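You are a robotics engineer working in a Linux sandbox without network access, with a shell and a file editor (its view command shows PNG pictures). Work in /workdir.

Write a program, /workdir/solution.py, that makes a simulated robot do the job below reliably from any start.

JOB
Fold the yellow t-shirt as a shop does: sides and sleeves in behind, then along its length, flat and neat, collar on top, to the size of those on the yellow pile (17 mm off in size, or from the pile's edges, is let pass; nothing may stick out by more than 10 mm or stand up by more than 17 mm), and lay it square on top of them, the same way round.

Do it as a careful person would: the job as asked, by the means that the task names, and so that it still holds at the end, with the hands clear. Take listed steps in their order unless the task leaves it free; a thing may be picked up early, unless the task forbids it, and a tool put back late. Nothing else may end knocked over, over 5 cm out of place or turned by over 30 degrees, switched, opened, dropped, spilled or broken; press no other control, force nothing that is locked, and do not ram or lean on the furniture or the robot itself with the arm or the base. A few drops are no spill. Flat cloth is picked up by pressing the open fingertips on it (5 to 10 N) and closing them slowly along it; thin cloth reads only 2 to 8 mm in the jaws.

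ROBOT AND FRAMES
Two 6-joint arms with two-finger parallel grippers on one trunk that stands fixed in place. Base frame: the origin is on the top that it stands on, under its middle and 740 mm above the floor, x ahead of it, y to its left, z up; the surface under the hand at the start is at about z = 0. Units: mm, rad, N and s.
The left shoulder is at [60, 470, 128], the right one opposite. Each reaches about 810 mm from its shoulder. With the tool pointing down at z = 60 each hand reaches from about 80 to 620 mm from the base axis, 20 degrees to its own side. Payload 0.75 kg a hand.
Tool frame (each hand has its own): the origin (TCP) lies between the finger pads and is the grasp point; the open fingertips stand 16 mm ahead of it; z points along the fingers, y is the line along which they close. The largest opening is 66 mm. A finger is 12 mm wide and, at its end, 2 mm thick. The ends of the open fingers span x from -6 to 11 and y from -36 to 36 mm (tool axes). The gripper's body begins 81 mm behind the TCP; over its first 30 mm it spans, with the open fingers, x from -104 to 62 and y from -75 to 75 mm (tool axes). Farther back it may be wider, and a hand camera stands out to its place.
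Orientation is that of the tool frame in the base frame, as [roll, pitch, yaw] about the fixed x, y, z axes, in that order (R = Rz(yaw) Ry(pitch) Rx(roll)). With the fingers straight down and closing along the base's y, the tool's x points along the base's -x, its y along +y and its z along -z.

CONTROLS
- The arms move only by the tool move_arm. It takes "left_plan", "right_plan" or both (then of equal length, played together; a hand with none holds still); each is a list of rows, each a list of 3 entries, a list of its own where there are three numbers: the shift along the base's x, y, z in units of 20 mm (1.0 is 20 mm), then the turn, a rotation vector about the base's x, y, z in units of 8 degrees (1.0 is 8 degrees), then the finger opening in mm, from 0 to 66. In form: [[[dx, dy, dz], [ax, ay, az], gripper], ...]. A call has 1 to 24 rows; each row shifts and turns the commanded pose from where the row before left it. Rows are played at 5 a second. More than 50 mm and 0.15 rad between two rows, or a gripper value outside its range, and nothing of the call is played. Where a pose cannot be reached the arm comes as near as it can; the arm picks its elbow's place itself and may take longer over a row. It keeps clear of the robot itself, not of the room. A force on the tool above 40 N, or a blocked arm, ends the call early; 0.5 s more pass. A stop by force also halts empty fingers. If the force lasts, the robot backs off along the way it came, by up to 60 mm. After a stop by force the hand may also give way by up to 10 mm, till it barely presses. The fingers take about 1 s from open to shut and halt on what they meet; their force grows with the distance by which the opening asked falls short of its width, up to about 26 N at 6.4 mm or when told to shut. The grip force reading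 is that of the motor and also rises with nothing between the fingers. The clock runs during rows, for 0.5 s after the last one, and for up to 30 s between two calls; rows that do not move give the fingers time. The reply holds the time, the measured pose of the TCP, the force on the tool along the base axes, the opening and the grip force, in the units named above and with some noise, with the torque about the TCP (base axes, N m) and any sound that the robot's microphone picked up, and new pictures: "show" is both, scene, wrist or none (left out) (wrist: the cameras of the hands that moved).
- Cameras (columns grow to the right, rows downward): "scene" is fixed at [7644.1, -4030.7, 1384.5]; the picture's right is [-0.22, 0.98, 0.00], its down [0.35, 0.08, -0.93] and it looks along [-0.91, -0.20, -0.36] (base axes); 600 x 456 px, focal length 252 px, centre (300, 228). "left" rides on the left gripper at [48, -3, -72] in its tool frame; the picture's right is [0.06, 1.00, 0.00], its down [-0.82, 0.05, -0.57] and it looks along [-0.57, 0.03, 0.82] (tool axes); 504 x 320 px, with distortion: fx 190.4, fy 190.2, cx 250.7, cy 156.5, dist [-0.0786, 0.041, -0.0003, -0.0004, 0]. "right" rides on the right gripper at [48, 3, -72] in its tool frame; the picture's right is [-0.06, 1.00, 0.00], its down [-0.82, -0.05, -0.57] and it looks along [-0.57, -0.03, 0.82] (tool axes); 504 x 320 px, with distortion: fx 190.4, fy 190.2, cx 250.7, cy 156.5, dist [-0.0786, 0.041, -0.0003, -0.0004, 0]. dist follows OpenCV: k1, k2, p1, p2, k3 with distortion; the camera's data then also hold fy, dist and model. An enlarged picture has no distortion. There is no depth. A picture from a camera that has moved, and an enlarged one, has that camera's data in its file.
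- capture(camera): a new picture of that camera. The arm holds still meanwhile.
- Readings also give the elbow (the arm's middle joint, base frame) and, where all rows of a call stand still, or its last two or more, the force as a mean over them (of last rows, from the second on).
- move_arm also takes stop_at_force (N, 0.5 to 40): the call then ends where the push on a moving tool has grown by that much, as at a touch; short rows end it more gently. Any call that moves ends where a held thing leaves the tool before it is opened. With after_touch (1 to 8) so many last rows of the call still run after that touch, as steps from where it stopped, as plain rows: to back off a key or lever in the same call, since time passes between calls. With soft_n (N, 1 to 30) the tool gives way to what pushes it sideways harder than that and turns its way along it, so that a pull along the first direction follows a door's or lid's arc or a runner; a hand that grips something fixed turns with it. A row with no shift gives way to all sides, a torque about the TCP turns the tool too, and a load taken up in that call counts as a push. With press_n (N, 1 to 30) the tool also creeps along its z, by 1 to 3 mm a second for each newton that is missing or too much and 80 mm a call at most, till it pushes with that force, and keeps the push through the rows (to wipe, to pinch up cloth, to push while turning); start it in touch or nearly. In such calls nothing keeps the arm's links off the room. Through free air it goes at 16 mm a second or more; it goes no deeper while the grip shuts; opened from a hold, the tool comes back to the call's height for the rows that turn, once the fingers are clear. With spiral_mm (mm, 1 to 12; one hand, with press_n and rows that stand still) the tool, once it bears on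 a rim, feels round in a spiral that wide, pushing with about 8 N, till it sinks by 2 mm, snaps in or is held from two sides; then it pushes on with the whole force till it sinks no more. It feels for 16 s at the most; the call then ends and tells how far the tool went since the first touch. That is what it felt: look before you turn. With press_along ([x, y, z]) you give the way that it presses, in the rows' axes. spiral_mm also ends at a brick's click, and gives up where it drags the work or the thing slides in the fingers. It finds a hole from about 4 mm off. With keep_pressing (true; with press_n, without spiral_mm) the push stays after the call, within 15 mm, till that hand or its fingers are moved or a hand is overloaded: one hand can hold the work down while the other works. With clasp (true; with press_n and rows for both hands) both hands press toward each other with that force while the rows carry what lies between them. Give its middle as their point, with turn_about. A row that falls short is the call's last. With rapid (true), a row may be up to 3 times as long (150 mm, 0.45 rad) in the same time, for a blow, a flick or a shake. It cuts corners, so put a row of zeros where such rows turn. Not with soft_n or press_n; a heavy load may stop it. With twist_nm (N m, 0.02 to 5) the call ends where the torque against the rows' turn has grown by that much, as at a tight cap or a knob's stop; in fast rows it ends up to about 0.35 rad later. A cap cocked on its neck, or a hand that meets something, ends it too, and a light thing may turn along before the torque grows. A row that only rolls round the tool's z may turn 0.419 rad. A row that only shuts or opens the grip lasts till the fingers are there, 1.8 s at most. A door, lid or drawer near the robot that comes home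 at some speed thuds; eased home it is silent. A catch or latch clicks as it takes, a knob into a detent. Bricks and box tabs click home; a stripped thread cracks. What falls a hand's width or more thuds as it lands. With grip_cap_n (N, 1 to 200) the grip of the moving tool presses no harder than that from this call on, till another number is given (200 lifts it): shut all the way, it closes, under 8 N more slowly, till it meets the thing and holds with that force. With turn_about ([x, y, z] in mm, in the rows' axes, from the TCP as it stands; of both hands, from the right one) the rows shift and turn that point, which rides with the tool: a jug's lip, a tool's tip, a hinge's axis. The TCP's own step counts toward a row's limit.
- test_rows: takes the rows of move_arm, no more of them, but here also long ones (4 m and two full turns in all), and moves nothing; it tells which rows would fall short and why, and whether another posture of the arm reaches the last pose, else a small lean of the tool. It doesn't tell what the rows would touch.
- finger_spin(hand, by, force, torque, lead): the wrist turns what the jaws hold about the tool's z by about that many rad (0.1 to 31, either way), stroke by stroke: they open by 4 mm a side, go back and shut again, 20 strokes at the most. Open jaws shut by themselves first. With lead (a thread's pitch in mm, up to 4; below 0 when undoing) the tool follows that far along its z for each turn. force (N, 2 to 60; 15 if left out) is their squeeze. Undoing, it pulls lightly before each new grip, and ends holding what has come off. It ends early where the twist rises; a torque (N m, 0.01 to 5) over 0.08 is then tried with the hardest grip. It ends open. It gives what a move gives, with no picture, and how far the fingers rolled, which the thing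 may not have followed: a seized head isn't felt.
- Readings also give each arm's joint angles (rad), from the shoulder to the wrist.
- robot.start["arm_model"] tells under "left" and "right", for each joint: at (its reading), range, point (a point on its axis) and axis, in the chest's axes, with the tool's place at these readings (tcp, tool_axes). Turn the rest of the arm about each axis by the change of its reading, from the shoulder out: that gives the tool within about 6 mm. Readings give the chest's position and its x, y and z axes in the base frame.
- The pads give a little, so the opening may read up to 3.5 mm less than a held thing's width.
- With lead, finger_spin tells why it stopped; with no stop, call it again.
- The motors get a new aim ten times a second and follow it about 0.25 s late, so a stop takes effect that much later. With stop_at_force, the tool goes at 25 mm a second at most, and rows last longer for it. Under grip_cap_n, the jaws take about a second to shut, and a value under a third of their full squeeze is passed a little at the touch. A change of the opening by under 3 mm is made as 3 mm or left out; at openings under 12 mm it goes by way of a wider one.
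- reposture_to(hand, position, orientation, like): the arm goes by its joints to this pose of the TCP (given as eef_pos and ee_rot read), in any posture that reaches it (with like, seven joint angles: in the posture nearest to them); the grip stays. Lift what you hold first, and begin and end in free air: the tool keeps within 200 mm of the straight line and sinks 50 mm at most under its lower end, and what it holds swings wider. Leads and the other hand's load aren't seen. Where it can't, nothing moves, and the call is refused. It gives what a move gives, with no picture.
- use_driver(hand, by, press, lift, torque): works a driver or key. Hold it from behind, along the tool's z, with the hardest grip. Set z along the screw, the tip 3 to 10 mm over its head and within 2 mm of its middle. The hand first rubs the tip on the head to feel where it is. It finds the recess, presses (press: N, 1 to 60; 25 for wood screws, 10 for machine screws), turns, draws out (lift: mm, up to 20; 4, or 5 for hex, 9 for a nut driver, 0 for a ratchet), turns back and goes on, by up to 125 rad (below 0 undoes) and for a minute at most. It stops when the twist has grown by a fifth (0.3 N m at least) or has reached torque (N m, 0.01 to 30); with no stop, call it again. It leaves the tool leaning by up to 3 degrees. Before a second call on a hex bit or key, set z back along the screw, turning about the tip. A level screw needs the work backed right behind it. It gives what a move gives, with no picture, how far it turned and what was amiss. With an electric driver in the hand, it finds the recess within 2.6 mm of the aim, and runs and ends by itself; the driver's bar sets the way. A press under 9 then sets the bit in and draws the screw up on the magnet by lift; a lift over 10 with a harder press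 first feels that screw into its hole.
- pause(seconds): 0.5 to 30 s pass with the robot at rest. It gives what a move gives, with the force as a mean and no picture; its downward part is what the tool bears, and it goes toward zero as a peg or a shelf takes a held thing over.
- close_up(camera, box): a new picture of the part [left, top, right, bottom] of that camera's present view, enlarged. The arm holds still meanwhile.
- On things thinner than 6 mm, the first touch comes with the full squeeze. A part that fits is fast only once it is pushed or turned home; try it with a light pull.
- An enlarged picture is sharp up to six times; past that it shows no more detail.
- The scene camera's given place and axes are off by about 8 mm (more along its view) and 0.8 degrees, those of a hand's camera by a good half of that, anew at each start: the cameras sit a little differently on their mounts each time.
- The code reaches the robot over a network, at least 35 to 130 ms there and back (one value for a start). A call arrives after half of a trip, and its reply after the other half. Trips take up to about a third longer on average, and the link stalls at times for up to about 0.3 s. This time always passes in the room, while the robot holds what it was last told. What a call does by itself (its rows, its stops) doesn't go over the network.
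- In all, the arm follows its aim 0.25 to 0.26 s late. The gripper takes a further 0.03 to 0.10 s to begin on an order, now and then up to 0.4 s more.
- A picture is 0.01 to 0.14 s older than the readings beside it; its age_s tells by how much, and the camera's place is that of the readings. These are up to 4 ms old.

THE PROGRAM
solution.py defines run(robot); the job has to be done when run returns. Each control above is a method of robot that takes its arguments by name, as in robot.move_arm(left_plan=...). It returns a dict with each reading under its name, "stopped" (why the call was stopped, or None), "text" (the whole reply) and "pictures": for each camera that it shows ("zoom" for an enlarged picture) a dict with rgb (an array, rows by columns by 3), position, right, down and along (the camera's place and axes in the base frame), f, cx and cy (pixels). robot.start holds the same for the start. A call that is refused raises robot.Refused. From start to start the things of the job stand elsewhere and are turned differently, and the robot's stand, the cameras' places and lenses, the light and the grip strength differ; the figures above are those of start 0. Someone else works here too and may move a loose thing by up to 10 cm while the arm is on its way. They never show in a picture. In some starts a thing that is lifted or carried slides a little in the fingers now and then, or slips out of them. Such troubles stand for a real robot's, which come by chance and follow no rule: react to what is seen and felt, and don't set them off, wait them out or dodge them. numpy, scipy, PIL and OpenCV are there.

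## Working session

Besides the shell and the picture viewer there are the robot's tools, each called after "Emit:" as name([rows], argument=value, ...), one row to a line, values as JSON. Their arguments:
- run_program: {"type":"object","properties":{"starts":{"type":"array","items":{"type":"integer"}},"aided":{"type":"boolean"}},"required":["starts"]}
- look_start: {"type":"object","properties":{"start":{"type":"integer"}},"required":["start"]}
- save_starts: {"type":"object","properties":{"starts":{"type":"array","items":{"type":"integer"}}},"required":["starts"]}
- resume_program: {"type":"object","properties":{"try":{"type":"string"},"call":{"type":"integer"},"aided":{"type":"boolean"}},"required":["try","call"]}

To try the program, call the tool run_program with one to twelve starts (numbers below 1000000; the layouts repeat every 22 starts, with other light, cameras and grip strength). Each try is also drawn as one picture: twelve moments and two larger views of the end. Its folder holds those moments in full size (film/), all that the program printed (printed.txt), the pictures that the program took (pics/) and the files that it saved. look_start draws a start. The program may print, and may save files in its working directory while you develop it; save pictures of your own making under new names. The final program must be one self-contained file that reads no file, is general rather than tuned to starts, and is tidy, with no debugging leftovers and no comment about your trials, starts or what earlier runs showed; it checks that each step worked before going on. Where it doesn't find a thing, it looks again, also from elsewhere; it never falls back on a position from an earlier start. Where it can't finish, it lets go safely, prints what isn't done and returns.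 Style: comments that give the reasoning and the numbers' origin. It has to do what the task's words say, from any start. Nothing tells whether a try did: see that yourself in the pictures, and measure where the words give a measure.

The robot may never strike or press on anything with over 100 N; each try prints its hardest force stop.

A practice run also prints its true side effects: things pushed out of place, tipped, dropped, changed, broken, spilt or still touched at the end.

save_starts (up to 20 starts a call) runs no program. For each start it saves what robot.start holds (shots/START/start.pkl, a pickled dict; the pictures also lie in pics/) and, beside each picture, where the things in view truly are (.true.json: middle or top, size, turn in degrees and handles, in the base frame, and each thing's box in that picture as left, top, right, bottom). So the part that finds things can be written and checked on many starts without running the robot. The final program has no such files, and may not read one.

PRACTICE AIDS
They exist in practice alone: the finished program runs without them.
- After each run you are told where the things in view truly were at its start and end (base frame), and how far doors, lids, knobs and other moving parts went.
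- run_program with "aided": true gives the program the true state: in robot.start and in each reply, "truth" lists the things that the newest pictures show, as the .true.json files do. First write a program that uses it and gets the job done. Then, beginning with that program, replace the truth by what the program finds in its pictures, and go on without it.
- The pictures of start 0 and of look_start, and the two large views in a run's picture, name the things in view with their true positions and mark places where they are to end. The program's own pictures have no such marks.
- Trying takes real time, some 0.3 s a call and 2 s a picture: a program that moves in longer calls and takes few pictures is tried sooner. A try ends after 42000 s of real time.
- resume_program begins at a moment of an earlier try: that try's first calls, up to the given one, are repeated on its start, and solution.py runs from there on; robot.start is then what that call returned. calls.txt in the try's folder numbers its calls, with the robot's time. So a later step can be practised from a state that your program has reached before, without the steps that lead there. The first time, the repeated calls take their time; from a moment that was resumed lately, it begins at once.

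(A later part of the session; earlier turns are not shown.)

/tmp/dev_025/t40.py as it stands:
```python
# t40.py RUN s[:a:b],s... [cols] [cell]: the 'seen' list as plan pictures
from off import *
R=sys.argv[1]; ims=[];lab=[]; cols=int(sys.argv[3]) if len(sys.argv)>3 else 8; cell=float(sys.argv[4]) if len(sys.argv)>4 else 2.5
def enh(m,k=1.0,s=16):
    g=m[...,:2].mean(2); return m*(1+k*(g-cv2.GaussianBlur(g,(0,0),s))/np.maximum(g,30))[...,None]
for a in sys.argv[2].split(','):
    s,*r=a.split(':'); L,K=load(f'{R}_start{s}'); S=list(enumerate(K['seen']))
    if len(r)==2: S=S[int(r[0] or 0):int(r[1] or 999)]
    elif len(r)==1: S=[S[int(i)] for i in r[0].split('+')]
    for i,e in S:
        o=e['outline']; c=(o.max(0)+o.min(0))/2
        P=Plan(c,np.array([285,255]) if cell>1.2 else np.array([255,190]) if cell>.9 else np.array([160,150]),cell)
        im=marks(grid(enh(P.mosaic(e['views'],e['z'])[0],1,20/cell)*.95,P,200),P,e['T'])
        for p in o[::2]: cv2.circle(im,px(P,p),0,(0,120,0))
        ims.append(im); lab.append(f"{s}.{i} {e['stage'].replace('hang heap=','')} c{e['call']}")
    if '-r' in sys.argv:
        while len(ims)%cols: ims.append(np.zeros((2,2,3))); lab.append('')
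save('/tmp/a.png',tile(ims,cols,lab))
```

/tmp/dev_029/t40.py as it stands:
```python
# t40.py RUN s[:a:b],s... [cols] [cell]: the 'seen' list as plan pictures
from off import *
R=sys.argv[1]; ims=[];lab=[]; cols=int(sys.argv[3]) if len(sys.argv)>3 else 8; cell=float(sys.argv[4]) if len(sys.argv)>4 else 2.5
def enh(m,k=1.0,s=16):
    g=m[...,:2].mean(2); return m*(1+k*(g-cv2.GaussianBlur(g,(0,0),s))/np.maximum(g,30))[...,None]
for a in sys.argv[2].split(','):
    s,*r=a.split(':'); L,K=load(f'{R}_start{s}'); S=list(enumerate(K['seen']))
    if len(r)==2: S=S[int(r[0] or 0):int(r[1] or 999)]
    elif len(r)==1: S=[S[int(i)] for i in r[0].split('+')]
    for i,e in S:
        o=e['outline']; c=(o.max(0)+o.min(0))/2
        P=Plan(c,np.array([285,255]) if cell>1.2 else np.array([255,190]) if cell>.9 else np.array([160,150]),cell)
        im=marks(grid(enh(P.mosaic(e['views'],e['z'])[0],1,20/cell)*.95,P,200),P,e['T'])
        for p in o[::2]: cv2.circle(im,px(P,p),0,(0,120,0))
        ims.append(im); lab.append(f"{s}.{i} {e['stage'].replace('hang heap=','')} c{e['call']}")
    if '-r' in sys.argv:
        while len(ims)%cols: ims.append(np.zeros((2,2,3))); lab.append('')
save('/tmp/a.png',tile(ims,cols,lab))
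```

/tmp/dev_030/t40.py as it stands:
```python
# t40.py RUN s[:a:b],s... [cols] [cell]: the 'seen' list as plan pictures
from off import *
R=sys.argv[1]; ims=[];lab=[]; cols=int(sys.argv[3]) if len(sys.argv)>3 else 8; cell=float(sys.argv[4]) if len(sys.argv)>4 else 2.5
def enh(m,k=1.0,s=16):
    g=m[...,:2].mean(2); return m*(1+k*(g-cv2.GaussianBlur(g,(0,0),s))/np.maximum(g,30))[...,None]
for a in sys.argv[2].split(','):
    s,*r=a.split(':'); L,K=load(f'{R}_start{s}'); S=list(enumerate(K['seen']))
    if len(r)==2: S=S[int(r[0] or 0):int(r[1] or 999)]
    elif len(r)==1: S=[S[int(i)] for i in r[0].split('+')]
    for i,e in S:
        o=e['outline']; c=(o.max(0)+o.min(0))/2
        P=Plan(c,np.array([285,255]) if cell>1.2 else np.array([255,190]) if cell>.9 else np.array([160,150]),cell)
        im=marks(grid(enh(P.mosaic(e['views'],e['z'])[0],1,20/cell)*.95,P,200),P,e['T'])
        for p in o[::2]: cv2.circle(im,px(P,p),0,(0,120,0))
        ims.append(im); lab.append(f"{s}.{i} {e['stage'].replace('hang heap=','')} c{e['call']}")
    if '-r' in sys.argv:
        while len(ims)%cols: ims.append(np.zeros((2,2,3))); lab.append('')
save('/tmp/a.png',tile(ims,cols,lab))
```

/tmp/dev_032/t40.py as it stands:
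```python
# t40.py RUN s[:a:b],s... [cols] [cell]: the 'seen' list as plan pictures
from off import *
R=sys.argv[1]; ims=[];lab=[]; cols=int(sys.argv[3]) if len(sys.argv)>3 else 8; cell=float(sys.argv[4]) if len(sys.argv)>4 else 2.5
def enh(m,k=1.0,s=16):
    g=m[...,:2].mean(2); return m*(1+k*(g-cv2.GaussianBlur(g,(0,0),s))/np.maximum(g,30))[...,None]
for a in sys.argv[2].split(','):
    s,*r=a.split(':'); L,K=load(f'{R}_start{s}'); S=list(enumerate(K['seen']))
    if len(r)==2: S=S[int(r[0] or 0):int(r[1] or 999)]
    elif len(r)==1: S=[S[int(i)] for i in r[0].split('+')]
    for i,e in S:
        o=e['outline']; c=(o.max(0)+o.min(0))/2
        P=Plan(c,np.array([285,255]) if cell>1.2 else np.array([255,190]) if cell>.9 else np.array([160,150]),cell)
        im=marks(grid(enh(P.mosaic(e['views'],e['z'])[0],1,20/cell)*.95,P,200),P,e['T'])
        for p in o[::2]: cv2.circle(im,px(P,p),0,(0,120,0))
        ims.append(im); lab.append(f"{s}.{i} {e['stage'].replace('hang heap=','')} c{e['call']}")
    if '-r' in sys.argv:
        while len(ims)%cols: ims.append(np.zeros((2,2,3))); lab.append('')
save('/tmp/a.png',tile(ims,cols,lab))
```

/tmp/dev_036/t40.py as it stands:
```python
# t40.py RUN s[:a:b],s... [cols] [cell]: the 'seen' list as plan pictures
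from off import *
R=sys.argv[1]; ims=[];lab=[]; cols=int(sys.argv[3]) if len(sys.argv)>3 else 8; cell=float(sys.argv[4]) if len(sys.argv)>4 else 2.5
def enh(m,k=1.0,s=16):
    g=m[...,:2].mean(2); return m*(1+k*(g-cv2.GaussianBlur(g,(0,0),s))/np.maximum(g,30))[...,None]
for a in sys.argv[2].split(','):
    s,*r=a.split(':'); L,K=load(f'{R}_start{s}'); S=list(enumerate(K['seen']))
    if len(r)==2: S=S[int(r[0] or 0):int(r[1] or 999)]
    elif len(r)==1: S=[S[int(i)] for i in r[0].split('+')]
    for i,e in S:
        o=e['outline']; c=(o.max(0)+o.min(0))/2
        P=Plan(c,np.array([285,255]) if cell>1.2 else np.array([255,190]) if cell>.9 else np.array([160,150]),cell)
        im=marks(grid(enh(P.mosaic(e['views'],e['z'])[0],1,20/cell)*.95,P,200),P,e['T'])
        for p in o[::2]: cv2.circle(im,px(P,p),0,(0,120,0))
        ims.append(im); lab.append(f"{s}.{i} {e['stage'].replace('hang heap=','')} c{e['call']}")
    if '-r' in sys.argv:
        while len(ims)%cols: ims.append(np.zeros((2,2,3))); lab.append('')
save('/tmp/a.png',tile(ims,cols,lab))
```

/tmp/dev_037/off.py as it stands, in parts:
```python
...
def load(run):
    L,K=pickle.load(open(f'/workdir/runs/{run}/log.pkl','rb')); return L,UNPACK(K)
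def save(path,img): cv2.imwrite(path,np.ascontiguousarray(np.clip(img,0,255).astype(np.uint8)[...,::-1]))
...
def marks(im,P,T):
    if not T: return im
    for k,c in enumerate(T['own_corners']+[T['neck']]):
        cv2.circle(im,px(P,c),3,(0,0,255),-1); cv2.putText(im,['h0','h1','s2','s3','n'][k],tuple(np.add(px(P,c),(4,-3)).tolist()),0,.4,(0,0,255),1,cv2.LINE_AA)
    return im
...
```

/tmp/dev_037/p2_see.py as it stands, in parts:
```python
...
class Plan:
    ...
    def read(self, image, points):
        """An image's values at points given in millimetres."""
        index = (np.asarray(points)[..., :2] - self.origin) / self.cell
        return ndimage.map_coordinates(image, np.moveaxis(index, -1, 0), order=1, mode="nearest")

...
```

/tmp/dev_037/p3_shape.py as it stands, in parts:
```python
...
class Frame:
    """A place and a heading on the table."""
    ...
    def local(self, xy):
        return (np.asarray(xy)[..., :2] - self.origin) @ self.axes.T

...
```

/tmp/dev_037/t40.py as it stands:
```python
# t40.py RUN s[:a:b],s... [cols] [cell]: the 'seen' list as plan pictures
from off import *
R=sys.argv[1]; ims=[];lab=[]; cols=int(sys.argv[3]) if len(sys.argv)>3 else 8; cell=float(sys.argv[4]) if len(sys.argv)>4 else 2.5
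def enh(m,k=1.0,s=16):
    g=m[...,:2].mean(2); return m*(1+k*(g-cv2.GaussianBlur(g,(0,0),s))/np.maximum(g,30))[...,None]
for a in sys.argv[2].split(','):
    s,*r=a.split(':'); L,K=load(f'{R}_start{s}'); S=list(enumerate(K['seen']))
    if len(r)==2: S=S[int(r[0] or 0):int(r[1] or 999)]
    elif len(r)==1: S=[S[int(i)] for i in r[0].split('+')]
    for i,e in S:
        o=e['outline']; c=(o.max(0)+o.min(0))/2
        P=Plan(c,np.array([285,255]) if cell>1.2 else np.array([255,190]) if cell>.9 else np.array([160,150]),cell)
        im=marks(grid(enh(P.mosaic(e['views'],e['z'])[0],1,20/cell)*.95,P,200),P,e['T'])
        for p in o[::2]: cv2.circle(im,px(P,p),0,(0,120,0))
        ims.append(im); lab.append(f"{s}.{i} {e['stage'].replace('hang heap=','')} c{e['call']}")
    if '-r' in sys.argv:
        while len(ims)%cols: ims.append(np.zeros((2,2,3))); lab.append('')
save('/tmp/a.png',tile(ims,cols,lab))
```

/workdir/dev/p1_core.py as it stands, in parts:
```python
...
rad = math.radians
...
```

View /tmp/a.png

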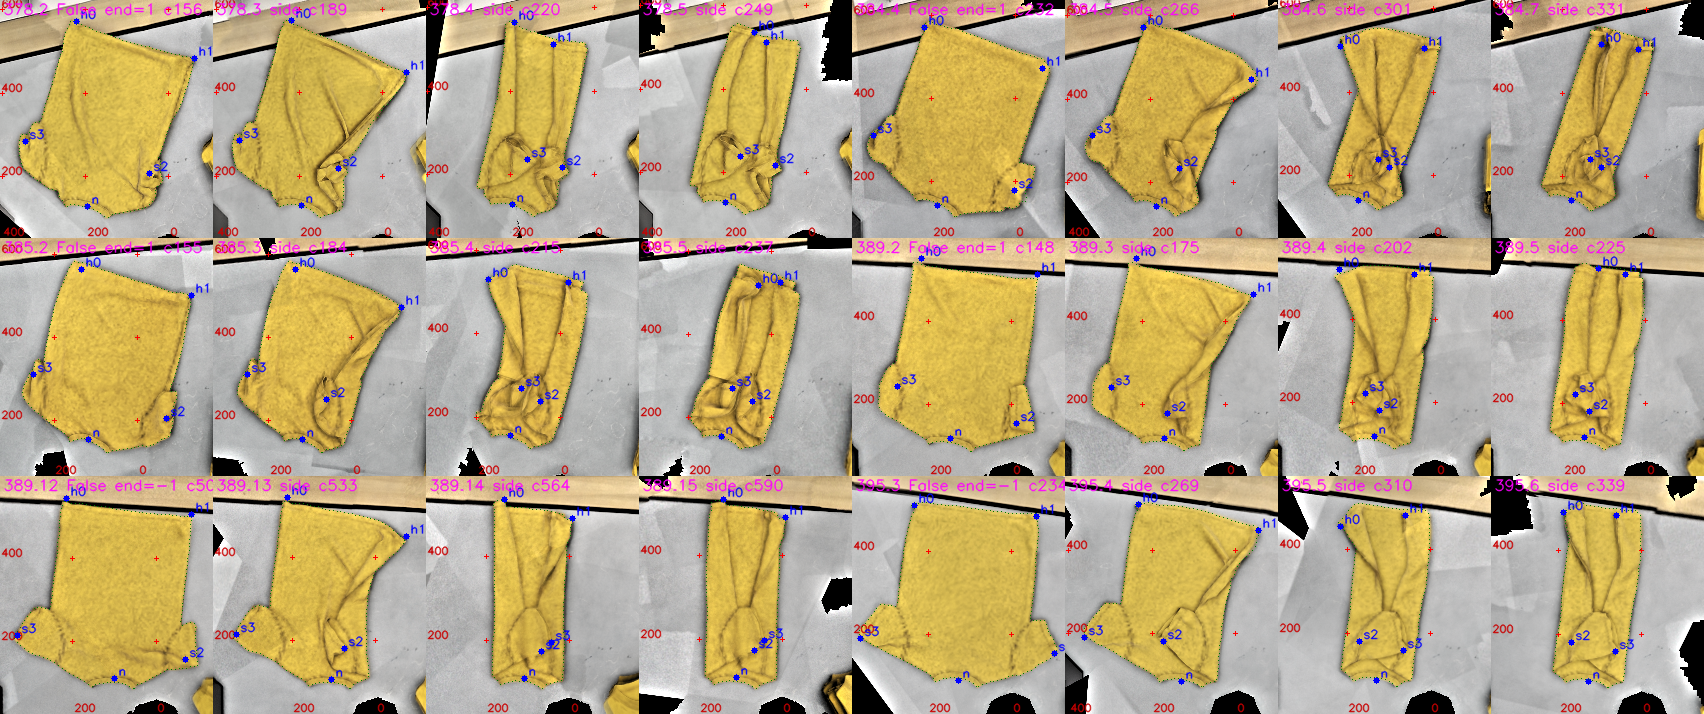

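```bash
cd /workdir/dev; cat > t60.py <<'EOF'
# the flaws after each hang, and the first strip's room
import sys,re,glob
num=lambda s:[float(x) for x in re.findall(r'-?\d+\.?\d*(?:e-?\d+)?',s)]
for d in sorted(sum([glob.glob(f'/workdir/runs/{r}_start*') for r in sys.argv[1:]],[])):
    out=d[-12:].replace('start','')+' '
    for l in open(d+'/log.txt'):
        if l.startswith('===== hang'): k='H' if 'end=1' in l else 'o' if 'True' in l else 'Y'
        if l.startswith('===== fetch'): out+=' f'
        if l.startswith('===== unfold'): out+='\n     un'
        if l.startswith('flaw'):
            n=num(l); out+=f' {k}[{n[0]:.1f} {n[1]:.1f} s{min(n[2:4]):.0f} h{n[4]+n[5]:.0f}/{abs(n[4]-n[5]):.0f}]' if n[0]<1.5 else ' '+k
    print(out)
EOF
python3 t60.py 036 037 038
```

```text
036_331  o H[0.8 0.8 s162 h309/55]
     un o H Y H Y Y H H Y[1.0 0.6 s221 h302/46] Y[0.6 0.7 s207 h310/26]
036_332  o H[0.5 0.7 s201 h309/22]
036_333  o H[0.9 0.4 s170 h287/71] Y[0.2 0.6 s203 h310/103] H[0.3 1.1 s192 h318/35] Y[0.2 0.9 s191 h317/24]
     un o H[0.5 1.6 s231 h260/8] H Y H[0.2 0.7 s198 h321/16]
036_334  o H[0.1 0.4 s196 h312/33]
036_338  o H[0.7 0.5 s183 h302/36] o Y H Y[0.4 0.9 s208 h311/85] H[0.4 0.6 s191 h313/55]
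036_340  o H[0.7 0.6 s177 h301/78] Y[0.5 1.1 s182 h317/104] H[0.2 0.7 s192 h315/24]
     un o H Y H Y[0.3 0.9 s194 h307/20]
036_341  o H H[1.1 0.5 s172 h271/44] Y[0.0 0.7 s222 h308/35]
036_342  o H[0.4 0.9 s181 h313/57]
036_345  o H[0.6 0.8 s198 h307/50]
036_346  o H[0.5 0.6 s158 h305/41]
036_349  o H[1.2 1.8 s124 h0/0] Y[0.6 1.2 s167 h307/66] H[0.6 1.6 s175 h308/39] Y[0.3 0.5 s206 h312/72]
036_351  o H[0.9 1.7 s134 h253/24] Y[0.9 1.7 s163 h73/73] H[0.8 0.8 s175 h303/31]
037_352  o H[0.9 0.8 s146 h307/31] H[1.3 1.8 s139 h0/0] Y[0.2 0.6 s225 h299/50]
037_357  o H H[0.6 0.4 s194 h321/32]
037_358  o H[0.3 0.6 s166 h315/32]
037_359  o H[0.5 0.5 s165 h314/52]
037_361  o H[0.3 0.9 s180 h310/38]
037_364  o H[0.6 1.5 s120 h271/10] Y[0.0 0.8 s225 h313/42]
     un o o o H Y H
037_365  o H[0.6 0.9 s194 h295/38]
037_366  o H[0.6 0.7 s168 h308/13]
037_368  o H[0.6 0.9 s195 h305/47]
     un
     un o f o H Y H Y
037_369  f
     un o H H H[0.9 0.8 s148 h315/46] Y[1.3 1.9 s150 h0/0] H[1.4 2.0 s158 h0/0] H[1.4 1.0 s155 h267/25]
037_370  o H[1.0 1.7 s134 h248/56] Y H[1.2 1.7 s139 h254/32] Y[0.1 0.9 s234 h305/22]
037_372  o H[0.6 0.5 s212 h291/25]
     un o H[1.1 1.7 s160 h215/162]
038_375  o H[0.6 0.8 s153 h312/32]
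038_376  o H[0.6 0.6 s165 h312/5]
038_377  o H[0.1 0.9 s217 h309/21]
038_378  o H[0.9 1.0 s157 h317/13]
     un o H H[1.1 0.6 s159 h294/16] Y[-0.2 0.6 s217 h315/19]
     un o H H[0.7 1.4 s172 h274/41]
038_382  o H[0.5 1.9 s100 h284/31] Y[0.4 1.1 s173 h319/62] H[0.3 0.8 s194 h320/40]
038_384  o H Y[1.1 0.8 s209 h244/94] H[0.4 0.5 s196 h320/42]
     un o H[0.8 1.0 s230 h255/10] Y[0.2 0.4 s219 h321/16]
038_385  o H[0.7 0.8 s180 h307/50]
     un o H H[0.6 0.8 s170 h296/4]
038_387  o H[0.2 0.8 s181 h317/54]
038_389  o H[0.6 0.4 s191 h301/12]
     un o H[0.9 1.5 s136 h290/34] H[0.8 1.6 s131 h295/28] Y[0.0 0.5 s203 h315/35]
     un o
038_393  o H[0.8 0.8 s153 h296/57]
038_394  o Y Y Y o[0.9 1.5 s133 h318/23] Y[0.5 0.5 s128 h320/64] H[0.4 0.4 s170 h320/24]
     un o o o H H Y Y f H Y[1.1 2.0 s130 h182/182]
038_395  o H[1.2 1.5 s183 h302/46] Y[-0.1 0.7 s227 h308/29]
     un o H Y[0.7 2.3 s116 h137/137] H[0.1 0.4 s217 h325/11]
```

```bash
cd /workdir/dev; for s in 395 384 377 375 389; do echo $s; grep -E "^  smooth|^room|===== length" ../runs/038_start$s/log.txt | sed 's/^room \[[^]]*\.[^]]*\] [-0-9.]*/side/' | cut -c1-130 | awk '/length/{n++} n<1' | tail -n +2; done; python3 t40.py 038 395:5:13,384:7:10,377:5+8+11,375:5+9 8 1.3 ; python3 - <<'EOF'
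import cv2
im=cv2.imread('/tmp/a.png'); h,w=im.shape[:2]; c=w//8
import numpy as np
cv2.imwrite('/tmp/a.png',np.hstack([im[:,k*c+85:(k+1)*c-85] for k in range(8)]))
EOF
```

```text
395
side [ 87  86  86  84  82  84  85  86  86  86 108 135 121] [87 85 86 87 85 87 89 92 92 91 89 87 82]
side [ 86  86  86  84  83  85  86  87  87  86  85  96 105] [87 85 86 86 85 87 88 91 92 91 89 86 82]
room [ 86  86  86  84  83  85  86  87  87  86  85  96 105] [87 85 86 86 85 87 88 91 92 91 89 86 82] [14.  1.]
  smooth left 1 388.0 99 22
room [86 86 86 85 84 85 85 84 83 81 77 89 97] [87 85 85 87 86 87 89 93 93 92 92 91 87] [11.  1.]
  smooth left 1 388.0 91 16
room [85 86 86 85 84 84 84 83 81 79 75 84 93] [87 85 85 86 86 87 90 94 94 94 95 96 93] [11.  3.]
  smooth left 1 388.0 88 17
room [87 87 86 85 83 83 82 81 78 75 72 78 87] [ 86  85  85  87  86  88  91  96  97  98  99 100  98] [9. 3.]
  smooth left 1 388.0 81 13
room [88 87 87 85 83 83 82 80 77 73 70 74 82] [ 86  85  85  87  87  88  92  96  98  99 101 102  99] [7. 4.]
  smooth left 1 388.0 78 11
room [88 87 87 85 83 82 81 79 77 73 69 68 73] [ 86  85  85  87  86  89  92  97  98 100 101 102 101] [2. 2.]
384
side [ 71  72  74  74  74  75  77  76  93 119 144 158 122] [ 99 103  85  85  84  86  87  85  85  84  82  80  77]
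side [71 71 73 73 74 76 77 77 78 78 78 77 76] [100 105  89  86  86  88  87  86  86  85  83  82  80]
room [71 71 73 73 74 76 77 77 78 78 78 77 76] [100 105  89  86  86  88  87  86  86  85  83  82  80] [-6.  8.]
  smooth right -1 66.0 100 13
room [72 73 76 76 78 78 79 80 80 80 80 79 78] [ 95 104  88  83  84  86  86  85  85  84  84  82  80] [-3.  9.]
  smooth right -1 66.0 98 13
room [72 73 76 76 77 78 79 80 80 80 80 79 78] [ 92 104  86  82  84  86  86  85  85  84  84  83  81] [-4.  9.]
  smooth right -1 66.0 97 12
room [72 73 76 76 77 78 79 80 80 80 80 79 78] [ 93 104  83  83  84  86  86  86  86  84  84  83  81] [-4.  9.]
  smooth right -1 66.0 97 11
room [72 74 76 77 78 78 79 80 80 80 80 79 78] [ 87 101  83  82  84  86  86  85  85  84  84  83  81] [-4.  7.]
  smooth right -1 66.0 94 9
room [72 73 76 76 77 78 79 80 80 80 80 79 78] [ 89 101  83  82  84  86  86  85  85  84  84  83  81] [-4.  7.]
  smooth right -1 66.0 94 9
377
side [ 88  87  87  84  82  80  82  83 105 129 149 167 126] [101  99  93  91  89  88  87  87  89  89  87  84  80]
side [87 91 90 89 87 86 89 90 90 90 91 87 90] [100  98  93  90  88  88  87  88  90  90  90  88  85]
room [87 91 90 89 87 86 89 90 90 90 91 87 90] [100  98  93  90  88  88  87  88  90  90  90  88  85] [5. 8.]
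  smooth right -1 66.0 97 19
room [86 88 88 86 84 83 86 87 87 88 87 82 87] [99 94 86 87 88 88 87 89 91 91 92 89 87] [2. 9.]
  smooth right -1 66.0 94 14
room [86 88 88 86 84 83 86 87 88 88 87 82 87] [97 93 84 86 87 88 87 89 91 92 92 90 87] [2. 8.]
  smooth right -1 66.0 92 13
room [86 88 88 86 84 83 86 87 87 88 87 82 87] [97 93 84 86 88 87 87 89 91 91 92 89 87] [2. 7.]
  smooth right -1 66.0 92 13
room [86 88 88 86 84 83 86 87 87 87 87 82 87] [97 93 84 86 87 87 87 89 91 92 92 89 87] [2. 8.]
  smooth right -1 66.0 92 13
room [85 88 88 85 84 83 85 87 87 88 87 82 87] [97 92 83 86 88 87 88 90 91 92 92 89 87] [2. 7.]
  smooth right -1 66.0 91 12
375
side [ 91  87  86  84  83  84  85  86  88  90 103 131 131] [107 106 105 104 102 101 100  97  93  92  88  88  82]
side [ 90  87  86  84  84  84  85  84  84  83  81  93 101] [111 107 106 105 104 103 102 100  98  96  93  89  84]
room [ 90  87  86  84  84  84  85  84  84  83  81  93 101] [111 107 106 105 104 103 102 100  98  96  93  89  84] [10. 17.]
  smooth right -1 66.0 108 29
room [ 97  94  93  91  90  90  91  90  89  88  85  94 101] [91 90 89 91 93 96 96 96 95 95 93 92 87] [12.  6.]
  smooth left 1 388.0 97 21
room [101  96  95  93  91  90  88  87  84  81  77  84  92] [91 90 89 91 93 96 96 96 95 94 92 88 84] [8. 8.]
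  smooth left 1 70.71428571428571 97 18
room [91 90 90 89 88 88 87 86 84 82 77 84 92] [91 91 90 92 95 97 97 97 96 95 92 92 87] [7. 5.]
  smooth left 1 388.0 88 14
room [93 91 91 89 88 87 86 84 82 78 75 79 89] [90 91 90 92 95 97 97 97 96 95 92 88 84] [4. 4.]
389
side [ 89  88  88  87  85  85  86  87  91 102 120 138 154] [86 86 86 86 86 86 87 83 89 89 88 86 82]
side [87 87 89 88 86 87 87 89 91 94 94 94 92] [86 87 87 86 87 88 89 88 92 92 92 90 83]
room [87 87 89 88 86 87 87 89 91 94 94 94 92] [86 87 87 86 87 88 89 88 92 92 92 90 83] [5. 5.]
  smooth left 1 345.0 94 16
room [87 88 89 88 86 87 87 88 89 90 92 92 90] [87 87 87 87 87 88 89 89 92 93 91 89 87] [4. 3.]
```

View /tmp/a.png

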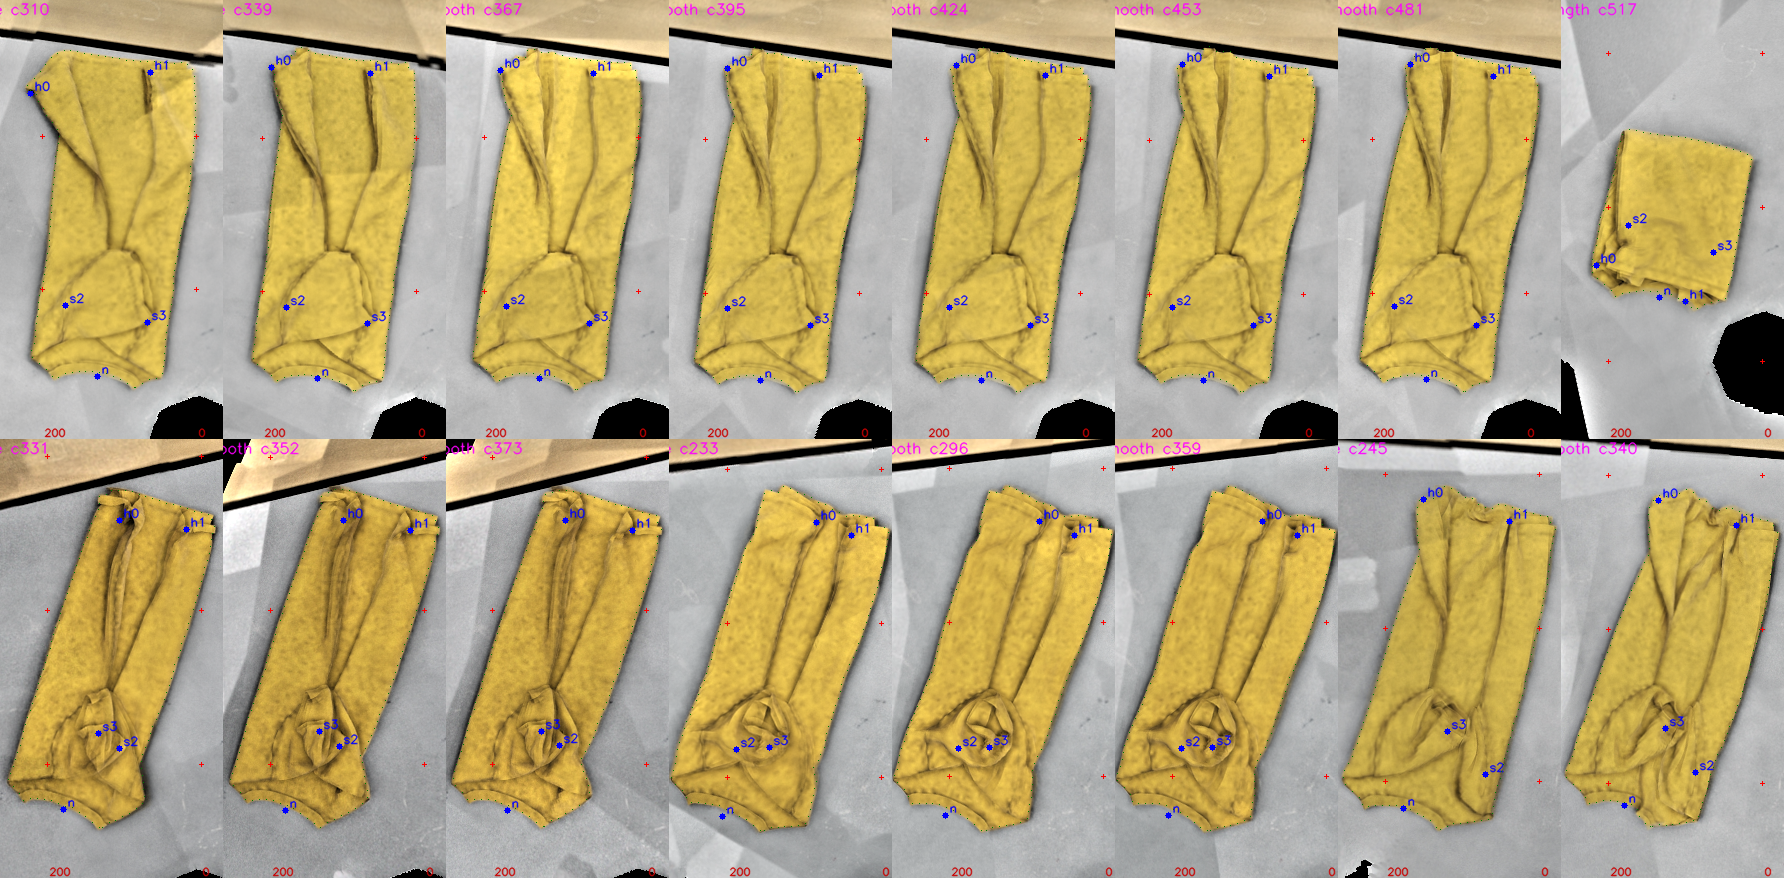

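```bash
cd /workdir/dev; cat > t61.py <<'EOF'
# hem turns: true corner before, outermost point, pinch, corner after, room after
from off import *
num=lambda s:[float(x) for x in re.findall(r'-?\d+\.?\d*(?:e-?\d+)?',s)]
rows=[]
for d in sorted(sum([glob.glob(f'/workdir/runs/{r}_start*') for r in sys.argv[1:]],[])):
    K=pickle.load(open(d+'/log.pkl','rb'))[1]; T=open(d+'/log.txt').read().split('\n')
    for i,l in enumerate(T):
        if l.startswith('seen'): k=int(l.split()[1])
        if l.startswith('flaw'): k0=k
        if l.startswith('  turn'):
            r=next((x for x in T[i:] if x.startswith('room [') and '.' in x),None)
            if not r: continue
            n=num(r); F=Frame(n[:2],rad(n[2]))
            for h,sg,u,out,goal in eval(l[7:]):
                if u<300: continue
                c=[F.local(np.array(K['seen'][j]['T']['own_corners'][:2]))*(1,sg) for j in (k0,k,k+1)]; w=c[0][:,1].argmax()
                o=F.local(K['seen'][k]['outline'])*(1,sg); o=o[o[:,0]>280]; p=o[o[:,1].argmax()]
                room=np.array(n[3:]).reshape(2,-1)[int(sg<0)][-5:]
                rows.append((sg,c[1][w][1],f"{d[-12:].replace('start','')} {K['seen'][k0]['stage'][-2:]} {sg:2} flat {c[0][w].round()} before {c[1][w].round()} peak {p.round()} pinch {u} {out} -> {goal} after {c[2][w].round()} room {room}".replace('.','')))
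for r in sorted(rows): print(r[2])
EOF
python3 t61.py 036 038
```

```text
038_384 =1 -1 flat [402 132] before [369 120] peak [372 132] pinch 384 111 -> 55 after [404  41] room [85 84 82 80 77]
036_338 =1 -1 flat [419 127] before [383 132] peak [360 140] pinch 373 122 -> 50 after [413  36] room [87 80 83 86 86]
036_342 =1 -1 flat [408 130] before [383 132] peak [372 140] pinch 390 116 -> 56 after [405  66] room [89 93 92 97 79]
038_382 =1 -1 flat [419 128] before [379 132] peak [361 144] pinch 381 127 -> 39 after [405  29] room [71 75 79 84 85]
036_340 =1 -1 flat [419 138] before [377 134] peak [381 142] pinch 375 124 -> 48 after [420  30] room [86 85 81 77 73]
036_349 -1 -1 flat [396 144] before [361 135] peak [353 128] pinch 383 114 -> 58 after [395  65] room [ 83  89  96 100 104]
038_393 =1 -1 flat [404 132] before [390 136] peak [371 137] pinch 383 127 -> 39 after [406  34] room [91 93 90 85 78]
038_385 =1 -1 flat [417 138] before [386 138] peak [382 136] pinch 386 121 -> 45 after [409  26] room [96 93 90 88 81]
036_334 =1 -1 flat [438 139] before [398 140] peak [392 138] pinch 399 121 -> 51 after [415  54] room [84 81 76 76 79]
038_375 =1 -1 flat [416 139] before [397 140] peak [375 147] pinch 391 130 -> 36 after [412  16] room [93 92 88 88 82]
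038_385 =1 -1 flat [431 134] before [401 141] peak [398 142] pinch 401 128 -> 38 after [410  17] room [99 97 94 90 77]
038_395 -1 -1 flat [423 141] before [387 142] peak [381 142] pinch 389 123 -> 43 after [408  23] room [92 91 89 87 82]
038_384 -1 -1 flat [414 145] before [396 142] peak [394 140] pinch 403 123 -> 43 after [414  18] room [93 90 86 82 76]
036_341 -1 -1 flat [427 145] before [396 143] peak [389 149] pinch 391 129 -> 43 after [421  26] room [92 92 90 88 86]
038_395 =1 -1 flat [420 147] before [375 144] peak [370 146] pinch 376 131 -> 35 after [414  10] room [93 91 88 82 78]
036_340 -1 -1 flat [416 148] before [368 144] peak [363 148] pinch 369 127 -> 45 after [407  25] room [92 89 86 85 87]
038_377 =1 -1 flat [421 142] before [372 147] peak [379 145] pinch 387 128 -> 38 after [400  24] room [89 89 87 84 80]
036_346 =1 -1 flat [419 139] before [390 148] peak [388 143] pinch 396 125 -> 47 after [410  43] room [93 93 92 91 88]
036_332 =1 -1 flat [411 148] before [375 149] peak [364 148] pinch 382 128 -> 44 after [401  14] room [97 95 92 90 85]
038_378 -1 -1 flat [419 149] before [398 150] peak [403 157] pinch 403 140 -> 26 after [419  23] room [96 98 99 98 94]
036_333 -1 -1 flat [418 152] before [369 150] peak [371 149] pinch 372 132 -> 40 after [410  22] room [87 82 82 80 78]
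036_345 =1 -1 flat [437 150] before [414 151] peak [394 145] pinch 400 127 -> 45 after [416  33] room [100  99  98  92  86]
036_333 =1 -1 flat [426 152] before [372 153] peak [374 164] pinch 373 146 -> 26 after [413  20] room [80 79 78 79 79]
038_387 =1 -1 flat [415 144] before [379 153] peak [376 150] pinch 374 133 -> 33 after [410  20] room [75 72 75 77 77]
038_394 =1 -1 flat [436 155] before [400 154] peak [383 157] pinch 396 140 -> 26 after [407   9] room [ 99 100  95  92  85]
038_389 =1 -1 flat [444 143] before [397 155] peak [389 150] pinch 390 133 -> 33 after [423  32] room [89 89 88 86 82]
038_389 -1 -1 flat [426 165] before [369 156] peak [357 154] pinch 391 104 -> 62 after [409  88] room [79 79 76 85 87]
036_351 =1 -1 flat [431 152] before [373 156] peak [366 150] pinch 375 135 -> 37 after [399  17] room [97 93 88 82 75]
036_331 -1 -1 flat [421 143] before [376 159] peak [366 156] pinch 375 140 -> 32 after [422  21] room [88 87 87 89 89]
038_378 =1 -1 flat [425 154] before [390 159] peak [383 161] pinch 382 142 -> 24 after [412  -6] room [85 83 81 79 77]
038_376 =1 -1 flat [426 150] before [380 159] peak [376 159] pinch 379 140 -> 26 after [420   6] room [89 86 82 80 77]
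036_331 -1  1 flat [442 154] before [439  47] peak [430  92] pinch 431 80 -> 70 after [437  35] room [95 95 95 93 92]
038_378 -1  1 flat [440 148] before [440  63] peak [422 101] pinch 435 87 -> 67 after [442  51] room [94 96 97 97 96]
036_341 -1  1 flat [423 144] before [431  74] peak [418 100] pinch 430 86 -> 70 after [428  55] room [94 96 96 94 93]
038_389 -1  1 flat [447 136] before [444  79] peak [433 106] pinch 432 83 -> 67 after [443  64] room [95 95 94 96 95]
036_340 -1  1 flat [413 152] before [414  86] peak [410 108] pinch 414 89 -> 70 after [416  65] room [ 98  99  99 100  97]
036_332 =1  1 flat [416 122] before [401  94] peak [395 108] pinch 413 93 -> 70 after [410  60] room [100 103 101  99  94]
038_378 =1  1 flat [437 142] before [437 110] peak [426 129] pinch 434 114 -> 52 after [427  42] room [105 104 102 100 100]
038_384 -1  1 flat [412 144] before [421 111] peak [418 133] pinch 422 116 -> 50 after [423  63] room [103 105 105 104 104]
038_395 -1  1 flat [414 154] before [361 129] peak [371 135] pinch 407 92 -> 67 after [401 107] room [ 87  86  85  96 105]
036_333 =1  1 flat [417 134] before [384 129] peak [391 140] pinch 391 123 -> 49 after [412  39] room [90 90 89 86 83]
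036_349 -1  1 flat [421 163] before [388 131] peak [394 126] pinch 393 108 -> 64 after [411  54] room [91 92 94 97 98]
036_345 =1  1 flat [411 132] before [389 131] peak [382 144] pinch 381 127 -> 45 after [420  34] room [94 94 96 95 94]
036_346 =1  1 flat [430 139] before [367 141] peak [369 143] pinch 390 113 -> 59 after [419  28] room [82 85 88 90 91]
038_375 =1  1 flat [425 143] before [381 143] peak [379 138] pinch 418 102 -> 64 after [406  95] room [ 84  83  81  93 101]
036_342 =1  1 flat [423 153] before [370 144] peak [366 150] pinch 380 128 -> 44 after [389  17] room [82 82 81 78 72]
038_393 =1  1 flat [401 139] before [364 145] peak [370 157] pinch 370 143 -> 23 after [396  19] room [89 89 85 83 80]
038_389 =1  1 flat [438 138] before [405 147] peak [388 155] pinch 389 138 -> 28 after [429  33] room [91 94 94 94 92]
038_395 =1  1 flat [427 152] before [377 150] peak [369 151] pinch 394 121 -> 45 after [402  41] room [89 89 89 87 85]
038_385 =1  1 flat [432 134] before [393 150] peak [385 156] pinch 393 133 -> 33 after [410  32] room [90 94 94 92 91]
036_338 =1  1 flat [400 164] before [372 151] peak [384 152] pinch 395 132 -> 40 after [381  40] room [99 97 95 92 85]
038_384 =1  1 flat [401 167] before [342 152] peak [363 157] pinch 379 119 -> 47 after [387  45] room [78 78 78 77 76]
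036_351 =1  1 flat [401 134] before [378 152] peak [382 160] pinch 377 143 -> 29 after [408  31] room [86 87 81 91 75]
038_376 =1  1 flat [429 134] before [384 153] peak [377 161] pinch 382 141 -> 25 after [420  25] room [86 87 88 89 88]
038_382 =1  1 flat [421 169] before [373 158] peak [385 150] pinch 399 126 -> 40 after [396  34] room [102 102  99  97  95]
038_385 =1  1 flat [403 133] before [359 159] peak [361 160] pinch 374 128 -> 38 after [387  21] room [90 90 88 86 81]
036_333 -1  1 flat [418 160] before [359 159] peak [366 155] pinch 382 129 -> 43 after [406  32] room [87 89 89 87 92]
036_340 =1  1 flat [413 163] before [376 159] peak [375 163] pinch 393 131 -> 41 after [404  40] room [ 95 100 100  99 104]
036_334 =1  1 flat [428 148] before [379 162] peak [375 164] pinch 381 146 -> 26 after [418  18] room [92 94 95 93 91]
038_394 =1  1 flat [421 159] before [392 163] peak [392 158] pinch 395 135 -> 31 after [419  32] room [91 91 90 89 90]
038_387 =1  1 flat [429 162] before [363 164] peak [365 161] pinch 371 140 -> 26 after [409  15] room [85 86 85 83 82]
038_377 =1  1 flat [418 156] before [363 173] peak [370 167] pinch 369 153 -> 13 after [404  13] room [90 90 91 87 90]
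```

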